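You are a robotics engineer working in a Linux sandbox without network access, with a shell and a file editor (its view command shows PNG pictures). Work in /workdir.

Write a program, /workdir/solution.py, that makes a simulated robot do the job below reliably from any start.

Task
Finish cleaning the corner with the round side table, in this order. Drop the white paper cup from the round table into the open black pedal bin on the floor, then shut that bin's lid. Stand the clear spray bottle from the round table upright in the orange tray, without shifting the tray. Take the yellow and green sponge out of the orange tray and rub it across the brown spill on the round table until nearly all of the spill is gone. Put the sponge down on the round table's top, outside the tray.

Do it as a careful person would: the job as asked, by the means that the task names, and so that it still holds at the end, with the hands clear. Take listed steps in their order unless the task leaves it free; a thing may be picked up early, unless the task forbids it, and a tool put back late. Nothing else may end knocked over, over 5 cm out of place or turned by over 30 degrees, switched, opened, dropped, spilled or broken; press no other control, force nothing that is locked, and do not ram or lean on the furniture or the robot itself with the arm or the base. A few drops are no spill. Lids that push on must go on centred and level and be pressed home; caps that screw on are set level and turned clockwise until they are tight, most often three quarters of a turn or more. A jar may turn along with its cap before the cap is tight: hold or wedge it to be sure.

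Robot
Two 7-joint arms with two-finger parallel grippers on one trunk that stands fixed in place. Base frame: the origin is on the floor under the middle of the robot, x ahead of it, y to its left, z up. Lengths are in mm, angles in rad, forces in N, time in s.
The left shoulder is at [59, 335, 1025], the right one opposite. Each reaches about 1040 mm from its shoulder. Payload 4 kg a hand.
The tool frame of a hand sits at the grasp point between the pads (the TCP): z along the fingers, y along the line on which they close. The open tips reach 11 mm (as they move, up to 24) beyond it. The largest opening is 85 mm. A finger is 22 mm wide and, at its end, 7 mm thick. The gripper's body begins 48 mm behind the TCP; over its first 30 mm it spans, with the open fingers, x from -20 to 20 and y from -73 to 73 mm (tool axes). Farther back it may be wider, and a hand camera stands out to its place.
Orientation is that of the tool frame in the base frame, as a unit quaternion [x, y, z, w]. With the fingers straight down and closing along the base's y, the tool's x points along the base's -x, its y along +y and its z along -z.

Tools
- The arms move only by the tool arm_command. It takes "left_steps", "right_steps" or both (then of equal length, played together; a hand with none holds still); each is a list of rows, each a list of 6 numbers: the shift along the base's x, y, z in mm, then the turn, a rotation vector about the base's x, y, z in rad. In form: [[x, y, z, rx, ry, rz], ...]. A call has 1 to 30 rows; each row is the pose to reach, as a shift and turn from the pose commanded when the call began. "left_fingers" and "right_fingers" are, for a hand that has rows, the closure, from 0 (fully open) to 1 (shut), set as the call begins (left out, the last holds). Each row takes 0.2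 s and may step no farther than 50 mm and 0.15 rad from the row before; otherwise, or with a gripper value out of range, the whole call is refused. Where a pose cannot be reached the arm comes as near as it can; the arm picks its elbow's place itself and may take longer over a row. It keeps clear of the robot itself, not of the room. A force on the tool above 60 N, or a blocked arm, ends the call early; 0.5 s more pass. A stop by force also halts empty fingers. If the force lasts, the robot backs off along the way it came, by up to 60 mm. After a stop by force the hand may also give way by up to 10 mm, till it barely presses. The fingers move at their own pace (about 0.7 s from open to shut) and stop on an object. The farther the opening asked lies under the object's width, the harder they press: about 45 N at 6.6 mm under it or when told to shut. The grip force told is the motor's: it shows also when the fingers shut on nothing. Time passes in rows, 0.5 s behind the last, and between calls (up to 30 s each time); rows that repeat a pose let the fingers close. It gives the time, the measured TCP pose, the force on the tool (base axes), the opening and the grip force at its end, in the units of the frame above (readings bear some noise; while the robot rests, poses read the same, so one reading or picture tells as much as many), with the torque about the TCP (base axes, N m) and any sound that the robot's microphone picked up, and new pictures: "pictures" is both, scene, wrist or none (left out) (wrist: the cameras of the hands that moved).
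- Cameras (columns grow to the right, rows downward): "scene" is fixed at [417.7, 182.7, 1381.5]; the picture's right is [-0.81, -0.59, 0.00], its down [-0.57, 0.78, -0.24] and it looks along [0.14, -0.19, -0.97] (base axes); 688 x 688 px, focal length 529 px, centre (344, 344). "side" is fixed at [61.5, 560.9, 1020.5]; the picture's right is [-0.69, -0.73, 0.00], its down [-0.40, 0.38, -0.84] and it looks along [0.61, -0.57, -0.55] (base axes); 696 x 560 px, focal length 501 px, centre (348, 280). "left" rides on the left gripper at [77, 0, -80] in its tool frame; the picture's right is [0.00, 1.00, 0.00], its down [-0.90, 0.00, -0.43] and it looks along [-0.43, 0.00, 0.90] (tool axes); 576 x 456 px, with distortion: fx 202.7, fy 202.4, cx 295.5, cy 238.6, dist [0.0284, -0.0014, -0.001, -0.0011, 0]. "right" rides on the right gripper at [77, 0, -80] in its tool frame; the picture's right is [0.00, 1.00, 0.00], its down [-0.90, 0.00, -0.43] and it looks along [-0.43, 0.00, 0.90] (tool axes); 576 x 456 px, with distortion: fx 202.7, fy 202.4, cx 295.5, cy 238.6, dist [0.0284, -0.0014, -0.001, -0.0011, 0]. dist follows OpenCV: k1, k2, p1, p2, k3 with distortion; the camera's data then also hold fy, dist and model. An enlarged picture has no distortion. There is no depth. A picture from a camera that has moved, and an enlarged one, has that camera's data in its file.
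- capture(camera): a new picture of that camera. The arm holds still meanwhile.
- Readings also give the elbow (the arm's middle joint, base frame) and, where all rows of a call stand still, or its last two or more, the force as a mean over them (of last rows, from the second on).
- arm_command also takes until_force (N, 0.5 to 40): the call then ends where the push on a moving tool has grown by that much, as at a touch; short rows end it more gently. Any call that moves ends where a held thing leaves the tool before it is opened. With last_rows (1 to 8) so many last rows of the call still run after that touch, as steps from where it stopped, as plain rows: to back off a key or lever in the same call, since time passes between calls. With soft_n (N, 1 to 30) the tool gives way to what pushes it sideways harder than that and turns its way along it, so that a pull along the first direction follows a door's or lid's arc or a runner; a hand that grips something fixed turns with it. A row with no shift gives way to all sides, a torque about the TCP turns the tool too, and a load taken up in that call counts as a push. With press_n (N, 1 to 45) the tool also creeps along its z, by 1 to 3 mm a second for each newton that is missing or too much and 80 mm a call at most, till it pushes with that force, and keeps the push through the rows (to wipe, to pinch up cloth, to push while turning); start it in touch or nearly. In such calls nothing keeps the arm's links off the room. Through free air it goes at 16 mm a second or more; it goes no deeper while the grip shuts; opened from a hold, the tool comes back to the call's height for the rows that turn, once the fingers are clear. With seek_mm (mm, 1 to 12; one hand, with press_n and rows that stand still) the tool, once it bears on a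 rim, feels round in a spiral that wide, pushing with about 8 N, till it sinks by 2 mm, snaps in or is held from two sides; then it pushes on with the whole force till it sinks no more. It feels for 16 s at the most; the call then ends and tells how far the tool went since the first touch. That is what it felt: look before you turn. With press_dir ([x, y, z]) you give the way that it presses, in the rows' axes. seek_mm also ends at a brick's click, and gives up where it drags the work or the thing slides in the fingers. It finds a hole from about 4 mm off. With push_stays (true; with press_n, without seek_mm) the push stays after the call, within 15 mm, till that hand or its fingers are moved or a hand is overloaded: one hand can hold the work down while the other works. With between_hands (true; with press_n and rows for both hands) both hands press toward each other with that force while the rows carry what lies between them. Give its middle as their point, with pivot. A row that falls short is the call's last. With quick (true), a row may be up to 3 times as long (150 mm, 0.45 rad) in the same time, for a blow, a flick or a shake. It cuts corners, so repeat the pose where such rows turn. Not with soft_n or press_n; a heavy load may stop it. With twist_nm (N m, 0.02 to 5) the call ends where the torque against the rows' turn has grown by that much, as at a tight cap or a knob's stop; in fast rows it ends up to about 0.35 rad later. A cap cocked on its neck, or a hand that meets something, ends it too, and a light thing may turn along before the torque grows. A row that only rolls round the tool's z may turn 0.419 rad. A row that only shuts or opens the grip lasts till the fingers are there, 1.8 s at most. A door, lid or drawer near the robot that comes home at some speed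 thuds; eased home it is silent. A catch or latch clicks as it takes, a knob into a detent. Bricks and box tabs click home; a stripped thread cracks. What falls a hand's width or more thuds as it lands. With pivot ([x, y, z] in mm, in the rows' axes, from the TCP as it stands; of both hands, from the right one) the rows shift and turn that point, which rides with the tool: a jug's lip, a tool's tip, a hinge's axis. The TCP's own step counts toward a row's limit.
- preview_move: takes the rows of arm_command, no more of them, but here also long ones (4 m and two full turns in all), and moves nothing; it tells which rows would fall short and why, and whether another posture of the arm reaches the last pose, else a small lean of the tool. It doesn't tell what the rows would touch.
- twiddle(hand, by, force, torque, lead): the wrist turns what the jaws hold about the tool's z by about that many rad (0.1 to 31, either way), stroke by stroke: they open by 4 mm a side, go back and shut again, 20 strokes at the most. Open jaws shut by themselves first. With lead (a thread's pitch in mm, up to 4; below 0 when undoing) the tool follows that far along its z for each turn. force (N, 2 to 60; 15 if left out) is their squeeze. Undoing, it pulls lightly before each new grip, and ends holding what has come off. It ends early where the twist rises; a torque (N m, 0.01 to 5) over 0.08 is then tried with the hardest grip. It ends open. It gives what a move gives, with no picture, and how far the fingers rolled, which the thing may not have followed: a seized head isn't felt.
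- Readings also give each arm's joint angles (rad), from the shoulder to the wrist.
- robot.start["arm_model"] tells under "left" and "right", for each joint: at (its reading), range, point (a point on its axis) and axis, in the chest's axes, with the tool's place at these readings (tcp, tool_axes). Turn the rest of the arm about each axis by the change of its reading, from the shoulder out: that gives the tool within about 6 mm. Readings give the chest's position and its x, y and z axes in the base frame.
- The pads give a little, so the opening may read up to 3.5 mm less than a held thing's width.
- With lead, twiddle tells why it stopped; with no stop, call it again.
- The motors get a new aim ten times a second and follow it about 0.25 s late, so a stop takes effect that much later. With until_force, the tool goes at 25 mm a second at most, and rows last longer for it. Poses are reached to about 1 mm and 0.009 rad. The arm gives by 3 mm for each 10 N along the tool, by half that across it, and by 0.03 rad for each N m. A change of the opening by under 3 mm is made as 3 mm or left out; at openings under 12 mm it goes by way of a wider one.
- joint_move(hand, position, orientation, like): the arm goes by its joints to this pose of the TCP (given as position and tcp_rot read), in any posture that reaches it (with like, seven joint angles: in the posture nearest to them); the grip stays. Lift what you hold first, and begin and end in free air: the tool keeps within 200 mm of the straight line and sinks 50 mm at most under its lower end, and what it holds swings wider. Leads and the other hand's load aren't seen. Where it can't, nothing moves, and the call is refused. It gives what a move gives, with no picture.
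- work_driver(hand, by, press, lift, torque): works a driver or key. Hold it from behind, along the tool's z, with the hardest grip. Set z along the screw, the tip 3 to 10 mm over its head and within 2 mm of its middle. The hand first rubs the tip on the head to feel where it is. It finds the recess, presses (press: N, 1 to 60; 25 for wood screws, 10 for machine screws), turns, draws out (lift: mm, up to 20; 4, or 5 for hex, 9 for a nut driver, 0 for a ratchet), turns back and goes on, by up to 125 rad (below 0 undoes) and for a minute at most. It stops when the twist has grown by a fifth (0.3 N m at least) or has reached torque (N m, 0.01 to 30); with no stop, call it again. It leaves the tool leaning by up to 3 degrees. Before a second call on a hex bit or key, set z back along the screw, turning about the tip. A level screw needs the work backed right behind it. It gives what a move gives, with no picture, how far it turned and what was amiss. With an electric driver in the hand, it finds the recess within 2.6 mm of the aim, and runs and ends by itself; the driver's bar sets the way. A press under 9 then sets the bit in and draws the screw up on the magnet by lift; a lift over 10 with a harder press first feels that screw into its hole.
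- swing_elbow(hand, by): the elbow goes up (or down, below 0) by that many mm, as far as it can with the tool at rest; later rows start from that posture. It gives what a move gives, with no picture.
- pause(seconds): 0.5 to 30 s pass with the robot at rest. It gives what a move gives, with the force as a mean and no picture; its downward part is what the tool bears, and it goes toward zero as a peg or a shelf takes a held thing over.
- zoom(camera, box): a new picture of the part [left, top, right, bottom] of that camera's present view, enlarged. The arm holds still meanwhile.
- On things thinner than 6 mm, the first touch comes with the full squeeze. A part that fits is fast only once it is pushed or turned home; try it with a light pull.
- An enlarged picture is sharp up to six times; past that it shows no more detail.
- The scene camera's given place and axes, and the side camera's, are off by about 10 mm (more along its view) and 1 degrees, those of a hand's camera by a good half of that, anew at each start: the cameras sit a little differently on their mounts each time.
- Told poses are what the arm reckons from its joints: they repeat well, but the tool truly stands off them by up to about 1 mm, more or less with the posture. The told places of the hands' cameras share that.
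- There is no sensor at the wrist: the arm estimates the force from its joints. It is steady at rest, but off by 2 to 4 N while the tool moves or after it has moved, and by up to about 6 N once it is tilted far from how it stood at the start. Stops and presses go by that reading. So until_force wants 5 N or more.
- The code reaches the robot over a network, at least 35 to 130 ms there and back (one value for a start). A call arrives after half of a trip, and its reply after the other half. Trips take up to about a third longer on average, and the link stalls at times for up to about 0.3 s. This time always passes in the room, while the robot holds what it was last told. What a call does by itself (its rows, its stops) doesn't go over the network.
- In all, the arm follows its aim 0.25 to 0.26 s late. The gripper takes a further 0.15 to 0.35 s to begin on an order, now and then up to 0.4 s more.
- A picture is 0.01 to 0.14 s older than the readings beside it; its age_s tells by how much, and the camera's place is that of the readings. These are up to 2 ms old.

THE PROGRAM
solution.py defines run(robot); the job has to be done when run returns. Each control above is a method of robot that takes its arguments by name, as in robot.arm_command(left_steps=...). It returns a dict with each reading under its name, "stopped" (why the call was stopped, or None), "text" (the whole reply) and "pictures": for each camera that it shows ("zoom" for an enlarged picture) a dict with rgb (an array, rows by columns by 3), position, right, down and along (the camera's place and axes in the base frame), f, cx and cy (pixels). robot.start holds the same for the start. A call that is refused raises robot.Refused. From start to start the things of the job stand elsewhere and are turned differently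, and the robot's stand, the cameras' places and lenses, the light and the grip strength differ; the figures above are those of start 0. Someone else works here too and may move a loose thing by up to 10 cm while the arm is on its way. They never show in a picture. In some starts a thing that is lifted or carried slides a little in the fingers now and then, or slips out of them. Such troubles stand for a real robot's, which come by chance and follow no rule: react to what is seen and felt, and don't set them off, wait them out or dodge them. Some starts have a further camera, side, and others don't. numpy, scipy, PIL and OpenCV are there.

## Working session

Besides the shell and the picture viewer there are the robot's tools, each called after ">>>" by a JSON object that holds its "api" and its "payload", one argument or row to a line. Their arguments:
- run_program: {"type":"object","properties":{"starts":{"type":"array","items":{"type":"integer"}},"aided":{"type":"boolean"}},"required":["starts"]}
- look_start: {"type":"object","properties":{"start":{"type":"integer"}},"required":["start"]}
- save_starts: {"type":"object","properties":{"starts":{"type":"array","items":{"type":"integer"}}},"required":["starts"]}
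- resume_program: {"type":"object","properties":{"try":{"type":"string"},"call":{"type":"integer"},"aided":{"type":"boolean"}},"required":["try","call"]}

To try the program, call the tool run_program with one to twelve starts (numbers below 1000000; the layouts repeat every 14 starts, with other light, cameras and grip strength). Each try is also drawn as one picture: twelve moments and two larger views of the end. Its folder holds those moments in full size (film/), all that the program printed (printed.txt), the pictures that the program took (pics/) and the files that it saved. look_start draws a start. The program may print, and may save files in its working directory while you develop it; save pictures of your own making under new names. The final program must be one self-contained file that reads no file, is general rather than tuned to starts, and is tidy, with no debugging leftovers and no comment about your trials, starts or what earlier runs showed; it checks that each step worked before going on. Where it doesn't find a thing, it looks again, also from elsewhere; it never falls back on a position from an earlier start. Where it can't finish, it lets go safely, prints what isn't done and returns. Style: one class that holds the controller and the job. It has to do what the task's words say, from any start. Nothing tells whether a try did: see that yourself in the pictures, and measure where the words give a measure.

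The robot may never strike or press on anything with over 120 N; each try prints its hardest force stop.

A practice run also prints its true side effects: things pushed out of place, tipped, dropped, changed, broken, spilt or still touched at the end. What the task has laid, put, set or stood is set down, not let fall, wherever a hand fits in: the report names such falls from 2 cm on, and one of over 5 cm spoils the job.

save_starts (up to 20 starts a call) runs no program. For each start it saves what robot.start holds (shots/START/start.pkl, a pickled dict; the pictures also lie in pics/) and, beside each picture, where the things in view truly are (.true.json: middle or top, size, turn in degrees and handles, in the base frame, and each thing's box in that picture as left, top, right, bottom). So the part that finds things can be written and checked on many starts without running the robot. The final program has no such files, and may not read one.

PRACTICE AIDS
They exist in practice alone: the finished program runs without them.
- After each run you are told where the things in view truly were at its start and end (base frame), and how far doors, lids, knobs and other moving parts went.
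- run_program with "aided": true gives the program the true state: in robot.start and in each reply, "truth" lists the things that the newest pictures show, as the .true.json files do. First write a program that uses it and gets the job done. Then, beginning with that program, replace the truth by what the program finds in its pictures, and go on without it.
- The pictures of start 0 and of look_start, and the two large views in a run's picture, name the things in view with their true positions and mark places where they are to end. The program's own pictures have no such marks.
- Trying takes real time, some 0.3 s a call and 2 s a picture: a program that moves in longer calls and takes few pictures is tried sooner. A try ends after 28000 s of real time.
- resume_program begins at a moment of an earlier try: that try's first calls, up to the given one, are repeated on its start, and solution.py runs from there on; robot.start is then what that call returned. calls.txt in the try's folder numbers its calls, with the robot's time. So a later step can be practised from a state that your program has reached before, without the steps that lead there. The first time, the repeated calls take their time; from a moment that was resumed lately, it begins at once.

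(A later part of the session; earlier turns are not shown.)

View /workdir/v/a.png

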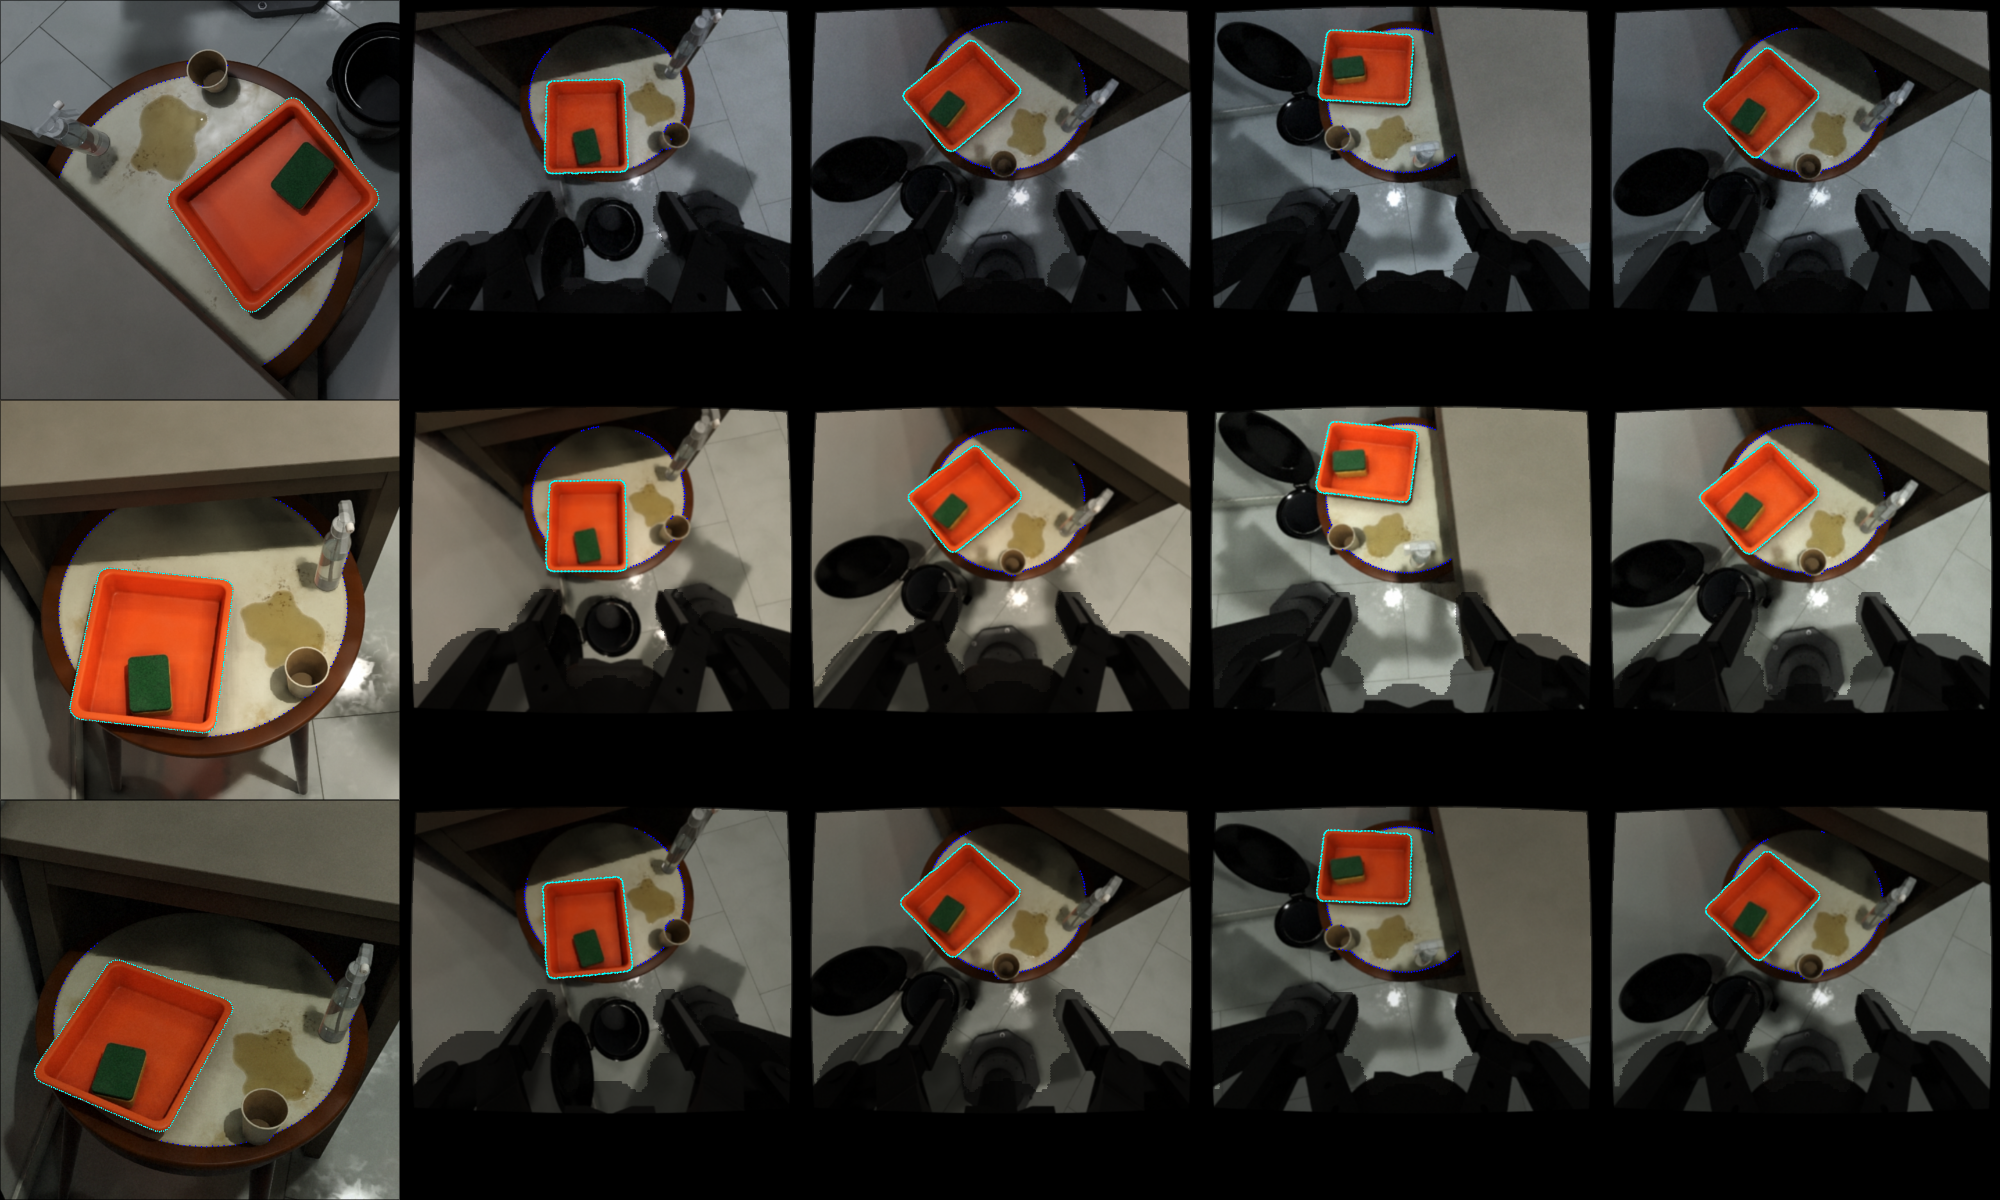

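```bash
cd /workdir; ls; wc -l src/*; cat src/10_base.py src/15_see.py
```

```text
__pycache__
build.sh
data.py
exp_lib.py
geo.py
mock.py
mont.py
old
pics
runs
shots
sim_ik.py
solution.py
src
start0
summ.py
summ2.py
t1.py
t2.py
t3.py
tcal.py
v
  144 src/10_base.py
   92 src/15_see.py
  290 src/30_arm.py
  339 src/40_job.py
    4 src/50_run.py
   78 src/dev_truth.py
   18 src/exp_cup.py
  965 total
"""Clean the corner with the round side table: cup, bin lid, spray bottle, spill, sponge.

Lengths are in mm and angles in degrees; a pose is a pair (position, rotation matrix).
"""
import itertools

import cv2
import numpy as np
from scipy.optimize import least_squares
from scipy.spatial.transform import Rotation

UP = np.array([0.0, 0.0, 1.0])
OPEN = 85.0
REACH = (258.0, 716.0)          # shoulder to wrist, short of the ends of the elbow joint
REST_JOINTS = [-0.5, 0.5, -0.3, 2.2, 0.2, 0.4, 0.0]

# Sizes of the things. Where they stand is always found in the pictures.
TABLE_HEIGHT, TABLE_RADIUS, INLAY_RADIUS, DESK_HEIGHT = 521.0, 279.0, 243.0, 760.0
TRAY_HALF, TRAY_HEIGHT, TRAY_FLOOR = np.array([135.0, 114.0]), 45.0, 3.0
TRAY_SLICES = [(44.0, 0.0, 20.0), (38.0, 0.0, 20.0), (2.0, 20.0, 15.0)]      # height, inset, corner radius
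CUP_RADIUS, CUP_HEIGHT = 32.5, 70.0
BOTTLE_RADIUS, BOTTLE_HEIGHT = 21.5, 185.0
SPONGE_HALF = np.array([45.0, 30.0, 16.0])
BIN_RADIUS, BIN_HEIGHT, HINGE_OUT = 128.0, 312.0, 139.0
LID_LENGTH, LID_THICKNESS = 269.0, 35.0


# ---------------------------------------------------------------- geometry

def heading(az):
    return np.array([np.cos(np.radians(az)), np.sin(np.radians(az)), 0.0])


def bearing(v):
    return float(np.degrees(np.arctan2(v[1], v[0])))


def wrap(angle, period=360.0):
    return (angle + period / 2) % period - period / 2


def turn(axis, angle):
    return Rotation.from_rotvec(np.radians(angle) * np.asarray(axis, float)).as_matrix()


def hand_axes(az, tilt):
    """Fingers leaning by tilt from straight down toward az, the camera on the far side."""
    return turn(UP, az) @ turn([0, 1, 0], -tilt) @ np.diag([1.0, -1.0, -1.0])


def shifted(pose, by):
    return pose[0] + by, pose[1]


def backed(pose, by):
    return pose[0] - by * pose[1][:, 2], pose[1]


def stacked(poses):
    return np.array([p for p, _ in poses]), np.array([a for _, a in poses])


def pose_gap(first, second):
    """The distance and the angle between two poses."""
    angle = Rotation.from_matrix(first[1] @ second[1].T).magnitude()
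    return np.linalg.norm(first[0] - second[0]), np.degrees(angle)


def sample_path(poses, step, angle_step=0.12):
    """Poses along the straight lines through the given ones, without the first."""
    out = []
    for (p, a), (q, b) in zip(poses, poses[1:]):
        spin = Rotation.from_matrix(b @ a.T).as_rotvec()
        count = int(max(np.linalg.norm(q - p) / step, np.linalg.norm(spin) / angle_step)) + 1
        t = np.arange(1, count + 1)[:, None] / count
        out += zip(p + t * (q - p), Rotation.from_rotvec(t * spin).as_matrix() @ a)
    return out


def rows_from(origin, poses):
    p, a = origin
    return [np.r_[q - p, Rotation.from_matrix(b @ a.T).as_rotvec()].tolist() for q, b in poses]


def corner_gap(*overhangs):
    """Signed distance to a block, from how far a point overhangs it along each axis."""
    outside = np.sqrt(sum(np.maximum(o, 0) ** 2 for o in overhangs))
    return outside + np.minimum(np.maximum.reduce(np.broadcast_arrays(*overhangs)), 0)


def oblong_gap(points, centre, yaw, half, rounding=0.0):
    """Signed distance, seen from above, to a rectangle with rounded corners."""
    d = points[..., :2] - centre[:2]
    along, across = d @ heading(yaw)[:2], d @ heading(yaw + 90)[:2]
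    return corner_gap(abs(along) - half[0] + rounding, abs(across) - half[1] + rounding) - rounding


def cylinder_gap(points, foot, axis, radius, low, high):
    d = points - foot
    h = d @ axis
    off = np.linalg.norm(d - h[..., None] * axis, axis=-1)
    return corner_gap(off - radius, np.maximum(low - h, h - high))


def lid_frame(mouth, az, angle):
    """The bin's hinge, the direction from it along the lid, and the lid's outward normal."""
    out, a = heading(az), np.radians(angle)
    return mouth + HINGE_OUT * out, np.sin(a) * UP - np.cos(a) * out, np.cos(a) * UP + np.sin(a) * out


def finger_tip(opening):
    """How far the tips reach beyond the grasp point."""
    return 24.0 - 13.0 * (opening / OPEN) ** 2


def hand_spheres(opening):
    """The gripper, its cameras and the wrist as rows of (x, y, z, radius) in the tool frame."""
    tip, half = finger_tip(opening), opening / 2
    balls = [(0, 0, -66, 18), (80, 0, -96, 21), (52, 0, -113, 9), (-46, 0, -95, 19), (-46, 0, -109, 19)]
    balls += [(62, y, -150, 24) for y in (-28, 0, 28)]
    balls += [(0, 0, z, 41) for z in range(-130, -311, -30)]
    for side in (-1, 1):
        balls.append((0, side * 21, -70, 19))
        for x in (-1, 1):
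            balls += [(5 * x, side * (half + 6), tip - back, 6) for back in (6, 16, 26, 36)]
            knuckle, root = np.array([half + 19, tip - 52]), np.array([48 + 0.16 * opening, -84])
            for y, z in np.linspace(knuckle, root, 3):
                balls.append((7 * x, side * y, z, 12))
            balls.append((10 * x, side * (half / 2 + 8), tip / 2 - 56, 9))
    return np.array(balls, float)


def rod_spheres(foot, axis, sections):
    return np.array([np.r_[foot + h * axis, radius] for h, radius in sections])


def sponge_spheres(centre, yaw):
    corners = itertools.product((-33, -11, 11, 33), (-18, 0, 18), (-4, 4))
    return np.array([np.r_[centre + turn(UP, yaw) @ c, 12.0] for c in corners])


def into_hand(spheres, pose):
    return np.c_[(spheres[:, :3] - pose[0]) @ pose[1], spheres[:, 3]]



# ---------------------------------------------------------------- pictures

def make_view(picture, camera):
    """A picture without lens distortion, with its pinhole model and a mask of its usable pixels."""
    rgb = np.asarray(picture["rgb"], np.uint8)
    free = np.ones(rgb.shape[:2], np.uint8)
    f, centre = picture["f"], np.array([picture["cx"], picture["cy"]]) - 0.5
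    if "dist" in picture:
        lens, pinhole = (np.array([[f, 0, centre[0]], [0, fy, centre[1]], [0, 0, 1]]) for fy in (picture["fy"], f))
        rgb, free = (cv2.undistort(image, lens, np.array(picture["dist"]), None, pinhole) for image in (rgb, free))
    free = cv2.erode(free, np.ones((5, 5), np.uint8), borderValue=0)
    return {"camera": camera, "f": f, "centre": centre, "origin": np.array(picture["position"], float),
            "axes": np.array([picture["right"], picture["down"], picture["along"]], float).T,
            "rgb": cv2.GaussianBlur(rgb.astype(np.float32), (0, 0), 0.7), "free": free, "fields": {}}


def remounted(view, mount):
    """The view with its camera shifted (mm) and turned (degrees) along its own axes."""
    return dict(view, origin=view["origin"] + view["axes"] @ mount[:3], axes=view["axes"] @ turn(mount[3:], 1))


def project(view, points):
    local = (points - view["origin"]) @ view["axes"]
    return view["centre"] + view["f"] * local[..., :2] / np.maximum(local[..., 2:], 1.0)


def on_level(view, pixels, z):
    """Where the rays through the pixels meet a level plane."""
    rays = np.c_[(pixels - view["centre"]) / view["f"], np.ones(len(pixels))] @ view["axes"].T
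    return view["origin"] + rays * (z - view["origin"][2]) / np.minimum(rays[:, 2:], -1e-3)


def sample(image, pixels):
    """The image's values at an array of pixel positions; 0 outside of it."""
    flat = pixels.reshape(-1, 2).astype(np.float32)
    grid = np.pad(flat, ((0, -len(flat) % 512), (0, 0))).reshape(-1, 512, 2)
    values = cv2.remap(image.astype(np.float32, copy=False), grid, None, cv2.INTER_LINEAR)
    return values.reshape(-1, *image.shape[2:])[:len(flat)].reshape(pixels.shape[:-1] + image.shape[2:])


def blank_out(view, spheres):
    """Take what the spheres hide out of the view's usable pixels."""
    rows, columns = np.mgrid[0:view["free"].shape[0]:4, 0:view["free"].shape[1]:4]
    rays = np.dstack([(columns - view["centre"][0]) / view["f"], (rows - view["centre"][1]) / view["f"], np.ones(rows.shape)])
    rays /= np.linalg.norm(rays, axis=-1, keepdims=True)
    local = (spheres[:, :3] - view["origin"]) @ view["axes"]
    grazing = np.sqrt(np.maximum((local ** 2).sum(axis=1) - spheres[:, 3] ** 2, 0))
    hidden = ((rays @ local.T > grazing) & (grazing > 0)).any(axis=-1).astype(np.uint8)
    hidden = cv2.resize(cv2.dilate(hidden, np.ones((3, 3), np.uint8)), view["free"].shape[::-1])
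    view["free"] = view["free"] * (1 - hidden)


def outline(view, mask):
    """Usable pixels on the border of the largest patch of a mask."""
    mask = cv2.morphologyEx(mask.astype(np.uint8), cv2.MORPH_OPEN, np.ones((3, 3), np.uint8))
    doubled = cv2.resize(mask, None, fx=2, fy=2, interpolation=cv2.INTER_NEAREST)
    contours = cv2.findContours(doubled, cv2.RETR_EXTERNAL, cv2.CHAIN_APPROX_NONE)[0]
    if not contours:
        return np.zeros((0, 2))
    pixels = max(contours, key=cv2.contourArea)[:, 0] / 2 - 0.25
    pixels = pixels[::len(pixels) // 300 + 1]
    return pixels[sample(view["free"], pixels) > 0.9]


def tray_outline(view):
    red, green, blue = view["rgb"].transpose(2, 0, 1)
    glow = np.where(red > 1.6 * blue, red - 1.3 * green, 0)
    return outline(view, glow > max(0.45 * np.percentile(glow, 99.3), 18))


def tray_misfit(view, pixels, centre, yaw):
    """How far outside of the tray's silhouette each pixel lies, in mm."""
    return np.min([oblong_gap(on_level(view, pixels, centre[2] + h), centre, yaw, TRAY_HALF - inset, rounding)
                   for h, inset, rounding in TRAY_SLICES], axis=0)


def inlay_outline(view, table):
    """Pixels where the table's pale inlay meets its brown border."""
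    radii = INLAY_RADIUS + np.arange(-28.0, 29.0)
    spokes = np.array([heading(az) for az in range(0, 360, 2)])
    pixels = project(view, table + spokes[:, None] * radii[:, None])
    rgb = sample(view["rgb"], pixels) + 8
    fall = np.log(rgb[:, :-4, 1:].sum(-1) / rgb[:, 4:, 1:].sum(-1))
    rows, at = np.arange(len(spokes)), np.clip(fall.argmax(axis=1) + 2, 6, len(radii) - 7)
    inner, outer = rgb[rows, at - 6], rgb[rows, at + 6]
    good = (outer[:, 0] / outer[:, 2] > 1.3 * inner[:, 0] / inner[:, 2]) & (inner[:, 0] < 1.25 * inner[:, 1])
    good &= (outer[:, 0] < 0.8 * inner[:, 0]) & (sample(view["free"], pixels[rows, at]) > 0.9)
    step = rgb[..., 1][rows[:, None], at[:, None] + np.arange(-5, 6)]
    middle = at - 5.5 + np.clip((step - step[:, -1:]) / np.maximum(step[:, :1] - step[:, -1:], 1), 0, 1).sum(axis=1)
    return project(view, table + spokes * (radii[0] + middle)[:, None])[good]
```

```bash
cd /workdir; cat src/30_arm.py
```

```text
class CornerCleaner:
    """Drives the two arms, keeps track of what stands where, and does the job."""

    def __init__(self, robot):
        self.robot = robot
        self.state = robot.start
        self.table = None       # middle of its top
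        self.desk = None        # (a point on its front edge, direction away from us)
        self.bin = None         # (middle of its mouth, direction of the hinge, lid angle)
        self.tray = None        # (middle of its foot, yaw)
        self.cup = None         # (middle of its foot, axis)
        self.bottle = None      # (middle of its foot, axis)
        self.sponge = None      # (middle, yaw)
        self.spill = None       # points of the table's top that it covered at first
        self.mounts = {}        # camera: the shift and turn that put its told pose right
        self.load = {"left": None, "right": None}       # spheres in the tool frame
        self.taken_at = {}
        self.arms = {}
        for hand, model in robot.start["arm_model"].items():
            joints = np.array(model["point"]) + robot.start["chest position"]
            tcp = np.array(model["tcp"]) + robot.start["chest position"]
            links = np.diff([joints[1], joints[3], joints[5], tcp], axis=0)
            self.arms[hand] = (joints[1], *np.linalg.norm(links, axis=1))

    # ------------------------------------------------------------ arm control

    def pose(self, hand):
        return (np.array(self.state[hand + "_position"]),
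                Rotation.from_quat(self.state[hand + "_tcp_rot"]).as_matrix())

    def opening(self, hand):
        return self.state[hand + "_grip_width"]

    def radial(self, hand, point):
        """The direction from the shoulder to a point."""
        return bearing(point - self.arms[hand][0])

    def command(self, hand, rows, **options):
        self.state = self.robot.arm_command(**{hand + "_steps": rows}, **options)
        return self.state["stopped"] is None

    def follow(self, hand, poses, step=35.0, **options):
        """Go through the poses in straight lines; False if the arm stopped or fell short."""
        samples = sample_path([self.pose(hand)] + list(poses), step)
        for first in range(0, len(samples), 30):
            if not self.command(hand, rows_from(self.pose(hand), samples[first:first + 30]), **options):
                return False
        return np.linalg.norm(self.pose(hand)[0] - samples[-1][0]) < 12

    def grip(self, hand, opening):
        if abs(self.opening(hand) - opening) > 2:
            self.command(hand, [[0.0] * 6], **{hand + "_fingers": float(1 - opening / OPEN)})

    def previews(self, hand, poses):
        rows = rows_from(self.pose(hand), sample_path([self.pose(hand)] + list(poses), 150.0, 0.4))
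        return "fall short" not in self.robot.preview_move(**{hand + "_steps": rows[:30]})["text"]

    @staticmethod
    def rest_pose(hand):
        return np.array([370.0, 400.0 if hand == "left" else -400.0, 840.0]), hand_axes(0, 0)

    def take_rest_posture(self, hand):
        position, axes = self.rest_pose(hand)
        self.state = self.robot.joint_move(hand=hand, position=position.tolist(), like=REST_JOINTS,
                                           orientation=Rotation.from_matrix(axes).as_quat().tolist())

    def wake(self, hand):
        """Draw the hand back from wherever it starts and bring its camera to the far side."""
        position, axes = self.pose(hand)
        rest = self.rest_pose(hand)[0]
        self.follow(hand, [(np.r_[position[:2], max(position[2], rest[2])], axes), (rest, axes)])
        self.take_rest_posture(hand)
        self.grip(hand, OPEN)

    def rest(self, hand):
        """Park the hand out of the overhead camera's way and undo the drift of its joints."""
        rest = self.rest_pose(hand)
        if np.linalg.norm(self.pose(hand)[0] - rest[0]) > 15:
            self.travel(hand, rest) or self.travel(hand, (rest[0], self.pose(hand)[1]))
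        drift = np.abs(np.array(self.state[hand + "_joint angles"]) - REST_JOINTS).max()
        if drift > 0.7 and self.pose(hand)[0][2] > rest[0][2] - 20:
            self.take_rest_posture(hand)

    # ------------------------------------------------------------ room to move

    def lid_frame(self, angle):
        return lid_frame(*self.bin[:2], angle)

    def obstacles(self, points):
        """Signed distance from the points to each thing that is known and not in a hand."""
        gaps = {}
        if self.table is not None:
            gaps["table"] = cylinder_gap(points, self.table, UP, TABLE_RADIUS, -80, 0)
        if self.tray is not None:
            height = points[..., 2] - self.tray[0][2]
            inset = -oblong_gap(points, *self.tray, TRAY_HALF, 20)
            wall = np.clip(23 - 0.22 * height, 13, 23)
            gaps["tray"] = corner_gap(np.maximum(-inset, inset - wall), height - TRAY_HEIGHT)
        if self.desk is not None:
            edge, away = self.desk
            depth, above = (points - edge) @ away, points[..., 2] - edge[2]
            beside_table = TABLE_RADIUS + 15 - np.linalg.norm((points - self.table)[..., :2], axis=-1)
            gaps["desk"] = np.minimum.reduce([corner_gap(-depth, np.maximum(above, -35 - above)),
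                                              corner_gap(20 - depth, np.maximum(above, -110 - above)),
                                              corner_gap(20 - depth, above, beside_table),
                                              corner_gap(160 - depth, above)])
        if self.bin is not None:
            mouth, az, angle = self.bin
            hinge, along, normal = self.lid_frame(angle)
            gaps["bin"] = cylinder_gap(points, mouth, UP, BIN_RADIUS, -BIN_HEIGHT, 5)
            gaps["lid"] = cylinder_gap(points, hinge + HINGE_OUT * along, normal, BIN_RADIUS + 2, 0, 28)
            gaps["behind the bin"] = 115 - (points - hinge) @ heading(az)
        if self.cup is not None:
            gaps["cup"] = cylinder_gap(points, *self.cup, CUP_RADIUS, 0, CUP_HEIGHT)
        if self.bottle is not None:
            gaps["bottle"] = cylinder_gap(points, *self.bottle, BOTTLE_RADIUS, 0, 125)
            gaps["trigger"] = cylinder_gap(points, *self.bottle, 36, 121, BOTTLE_HEIGHT)
        if self.sponge is not None:
            gaps["sponge"] = corner_gap(oblong_gap(points, *self.sponge, SPONGE_HALF, 8),
                                        points[..., 2] - self.sponge[0][2] - SPONGE_HALF[2])
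        return gaps

    def strain(self, hand, positions, axes):
        """0 where the arm reaches with ease, elbow up; 1 and more at the ends of its joints."""
        shoulder, upper, fore, tool = self.arms[hand]
        wrist = positions - tool * axes[..., 2]
        span = np.linalg.norm(wrist - shoulder, axis=-1, keepdims=True)
        line = (wrist - shoulder) / span
        lift = UP - line * line[..., 2:]
        lift /= np.linalg.norm(lift, axis=-1, keepdims=True)
        part = (span ** 2 + upper ** 2 - fore ** 2) / (2 * span)
        elbow = shoulder + part * line + np.sqrt(np.maximum(upper ** 2 - part ** 2, 0)) * lift
        bend = np.arccos(np.clip(((wrist - elbow) * axes[..., 2]).sum(-1) / fore, -1, 1))
        span = span[..., 0]
        worst = np.maximum.reduce([(REACH[0] - span) / 20, (span - REACH[1]) / 12, (bend - 2.0) / 0.25])
        return np.maximum(worst + 1, 0) ** 2

    def clearances(self, poses, spheres):
        """For each obstacle, the gap to the spheres of the tool frame at each pose."""
        positions, axes = stacked(poses)
        points = positions[:, None] + spheres[:, :3] @ axes.transpose(0, 2, 1)
        return {name: (gap - spheres[:, 3]).min(axis=1) for name, gap in self.obstacles(points).items()}

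    def crowding(self, hand, poses, spheres, wanted=None, usual=25.0):
        """A cost for each pose: 0 with the wanted room all round, inf if it touches or is out of reach."""
        strain = self.strain(hand, *stacked(poses))
        cost = np.where(strain < 1.5, 0.3 * strain, np.inf)
        for name, gap in self.clearances(poses, spheres).items():
            room = (wanted or {}).get(name, usual)
            if room is not None:
                cost += np.where(gap < 2.0, np.inf, (np.maximum(room - gap, 0) / room) ** 2)
        return cost

    def ways(self, hand, start, goal):
        """Straight and roundabout ways between two poses, short and easy ones first."""
        ways = [[goal]]
        for rise, draw in itertools.product((0, 20, 45, 70, 100, 140, 200), (0, -60, 50, 110, 180)):
            first, last = (p + rise * UP - draw * heading(self.radial(hand, p)) for p, _ in (start, goal))
            level = max(first[2], last[2])
            routes = [(first, goal[0]), (start[0], last), (first, last),
                      (np.r_[first[:2], level], np.r_[last[:2], level])]
            turns = [(start[1], goal[1]), (start[1], start[1]), (goal[1], goal[1])]
            ways += [[(p, a), (q, b), goal] for (p, q), (a, b) in itertools.product(routes, turns)]

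        def effort(way):
            positions, axes = stacked([start] + sample_path([start] + way, 40.0, 0.15))
            wrists = positions - 150 * axes[..., 2]
            length = np.linalg.norm(np.diff([positions, wrists], axis=1), axis=-1).sum() / 2
            return length + 150 * self.strain(hand, positions, axes).max()

        return sorted(ways, key=effort)

    def travel(self, hand, goal, step=35.0):
        """Go to a pose by the shortest way that keeps hand and load off the room."""
        start = self.pose(hand)
        spheres = hand_spheres(self.opening(hand))
        if self.load[hand] is not None:
            spheres = np.vstack([spheres, self.load[hand]])
        ends = self.clearances([start, goal], spheres)

        def shortfall(way):
            samples = sample_path([start] + way, 15.0, 0.08)
            from_start, from_goal = (np.linalg.norm(stacked(samples)[0] - p, axis=1) for p, _ in (start, goal))
            worst = 0.0
            for name, gap in self.clearances(samples, spheres).items():
                room = np.minimum(ends[name][0] + 0.15 * from_start, ends[name][1] + 0.15 * from_goal)
                worst = max(worst, np.max((np.minimum(room, 22.0) - gap) / np.maximum(np.minimum(room, 22.0), 8)))
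            return worst

        ways = self.ways(hand, start, goal)
        for least, most in ((-1.0, 0.25), (0.25, 0.7)):
            clear = (way for way in ways if least < shortfall(way) <= most)
            for way in itertools.islice(clear, 12):
                if self.previews(hand, way):
                    return self.follow(hand, way, step)
        return False

    # ------------------------------------------------------------ picking up and setting down

    def holds(self, hand):
        return self.state[hand + "_grasp_force"] > 0.9 and self.opening(hand) > 20

    def still_holds(self, hand):
        """A thing that slides in the fingers eases the grip for a moment, so feel twice."""
        if not self.holds(hand):
            self.state = self.robot.pause(seconds=1.0)
        if not self.holds(hand):
            self.load[hand] = None
        return self.load[hand] is not None

    def best_grasp(self, hand, grasps, costs, wanted, retreat):
        """The (cost, grasp) that leaves most room on the way in, or (inf, None)."""
        spheres = hand_spheres(OPEN)
        total = np.array(costs, float) + self.crowding(hand, grasps, spheres, wanted)
        for distance in (25, 55, 90, 130):
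            total += self.crowding(hand, [retreat(g, distance) for g in grasps], spheres, wanted) / 3
        best = int(np.argmin(total))
        return total[best], grasps[best] if np.isfinite(total[best]) else None

    def close_in(self, hand, find, plan, retreat):
        """Bring the open hand round a thing, looking again at each stage and starting over if it moved."""
        stages = (130, 70, 35, 0)
        self.grip(hand, OPEN)
        reached = 0
        for _ in range(12):
            grasp = plan(hand)[1]
            if grasp is None:
                break
            if reached:
                off, turned = pose_gap(self.pose(hand), retreat(grasp, stages[reached - 1]))
                if off > (25, 18, 12, 8)[reached - 1] or turned > 20:
                    self.back_off(hand, retreat, 70 - stages[reached - 1])
                    reached = 0
            if reached == len(stages):
                return True
            aim = retreat(grasp, stages[reached])
            arrived = self.follow(hand, [aim], 14.0, until_force=12) if reached else self.travel(hand, aim)
            reached += 1
            if not (arrived and find(hand)):
                break
        if reached:
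            self.back_off(hand, retreat, 90 - stages[reached - 1])
        return False

    def back_off(self, hand, retreat, distance):
        if distance > 0:
            self.follow(hand, [retreat(self.pose(hand), distance)], 20.0)

    def pick_up(self, hand, openings, spheres):
        """Shut the fingers on a thing in steps, lifting a little after each."""
        self.taken_at[hand] = self.pose(hand)
        self.load[hand] = into_hand(spheres, self.pose(hand))
        for opening in openings:
            self.grip(hand, opening)
            self.follow(hand, [shifted(self.pose(hand), 12 / len(openings) * UP)], 8.0)
        return self.still_holds(hand)

    def carry(self, hand, goal):
        for _ in range(4):
            arrived = self.travel(hand, goal, 22.0)
            if not self.still_holds(hand):
                return False
            if arrived:
                return True
        return False

    def lower(self, hand, depth, force=5.0):
        """Go down until hand or load bears on something; False if it met nothing."""
        bottom = shifted(self.pose(hand), -depth * UP)
        for _ in range(3):
            if self.follow(hand, [bottom], 8.0, until_force=force):
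                return False
            if "force" in (self.state["stopped"] or ""):
                break
        return True

    def let_go(self, hand, retreat):
        self.grip(hand, OPEN)
        self.load[hand] = None
        self.back_off(hand, retreat, 90)

    def withdraw(self, hand, retreat):
        """Put back what the hand may still hold, open it and park it."""
        if self.load[hand] is not None and self.carry(hand, shifted(self.taken_at[hand], 12 * UP)):
            self.lower(hand, 20)
        if self.opening(hand) < OPEN - 5:
            self.let_go(hand, retreat)
        self.rest(hand)
```

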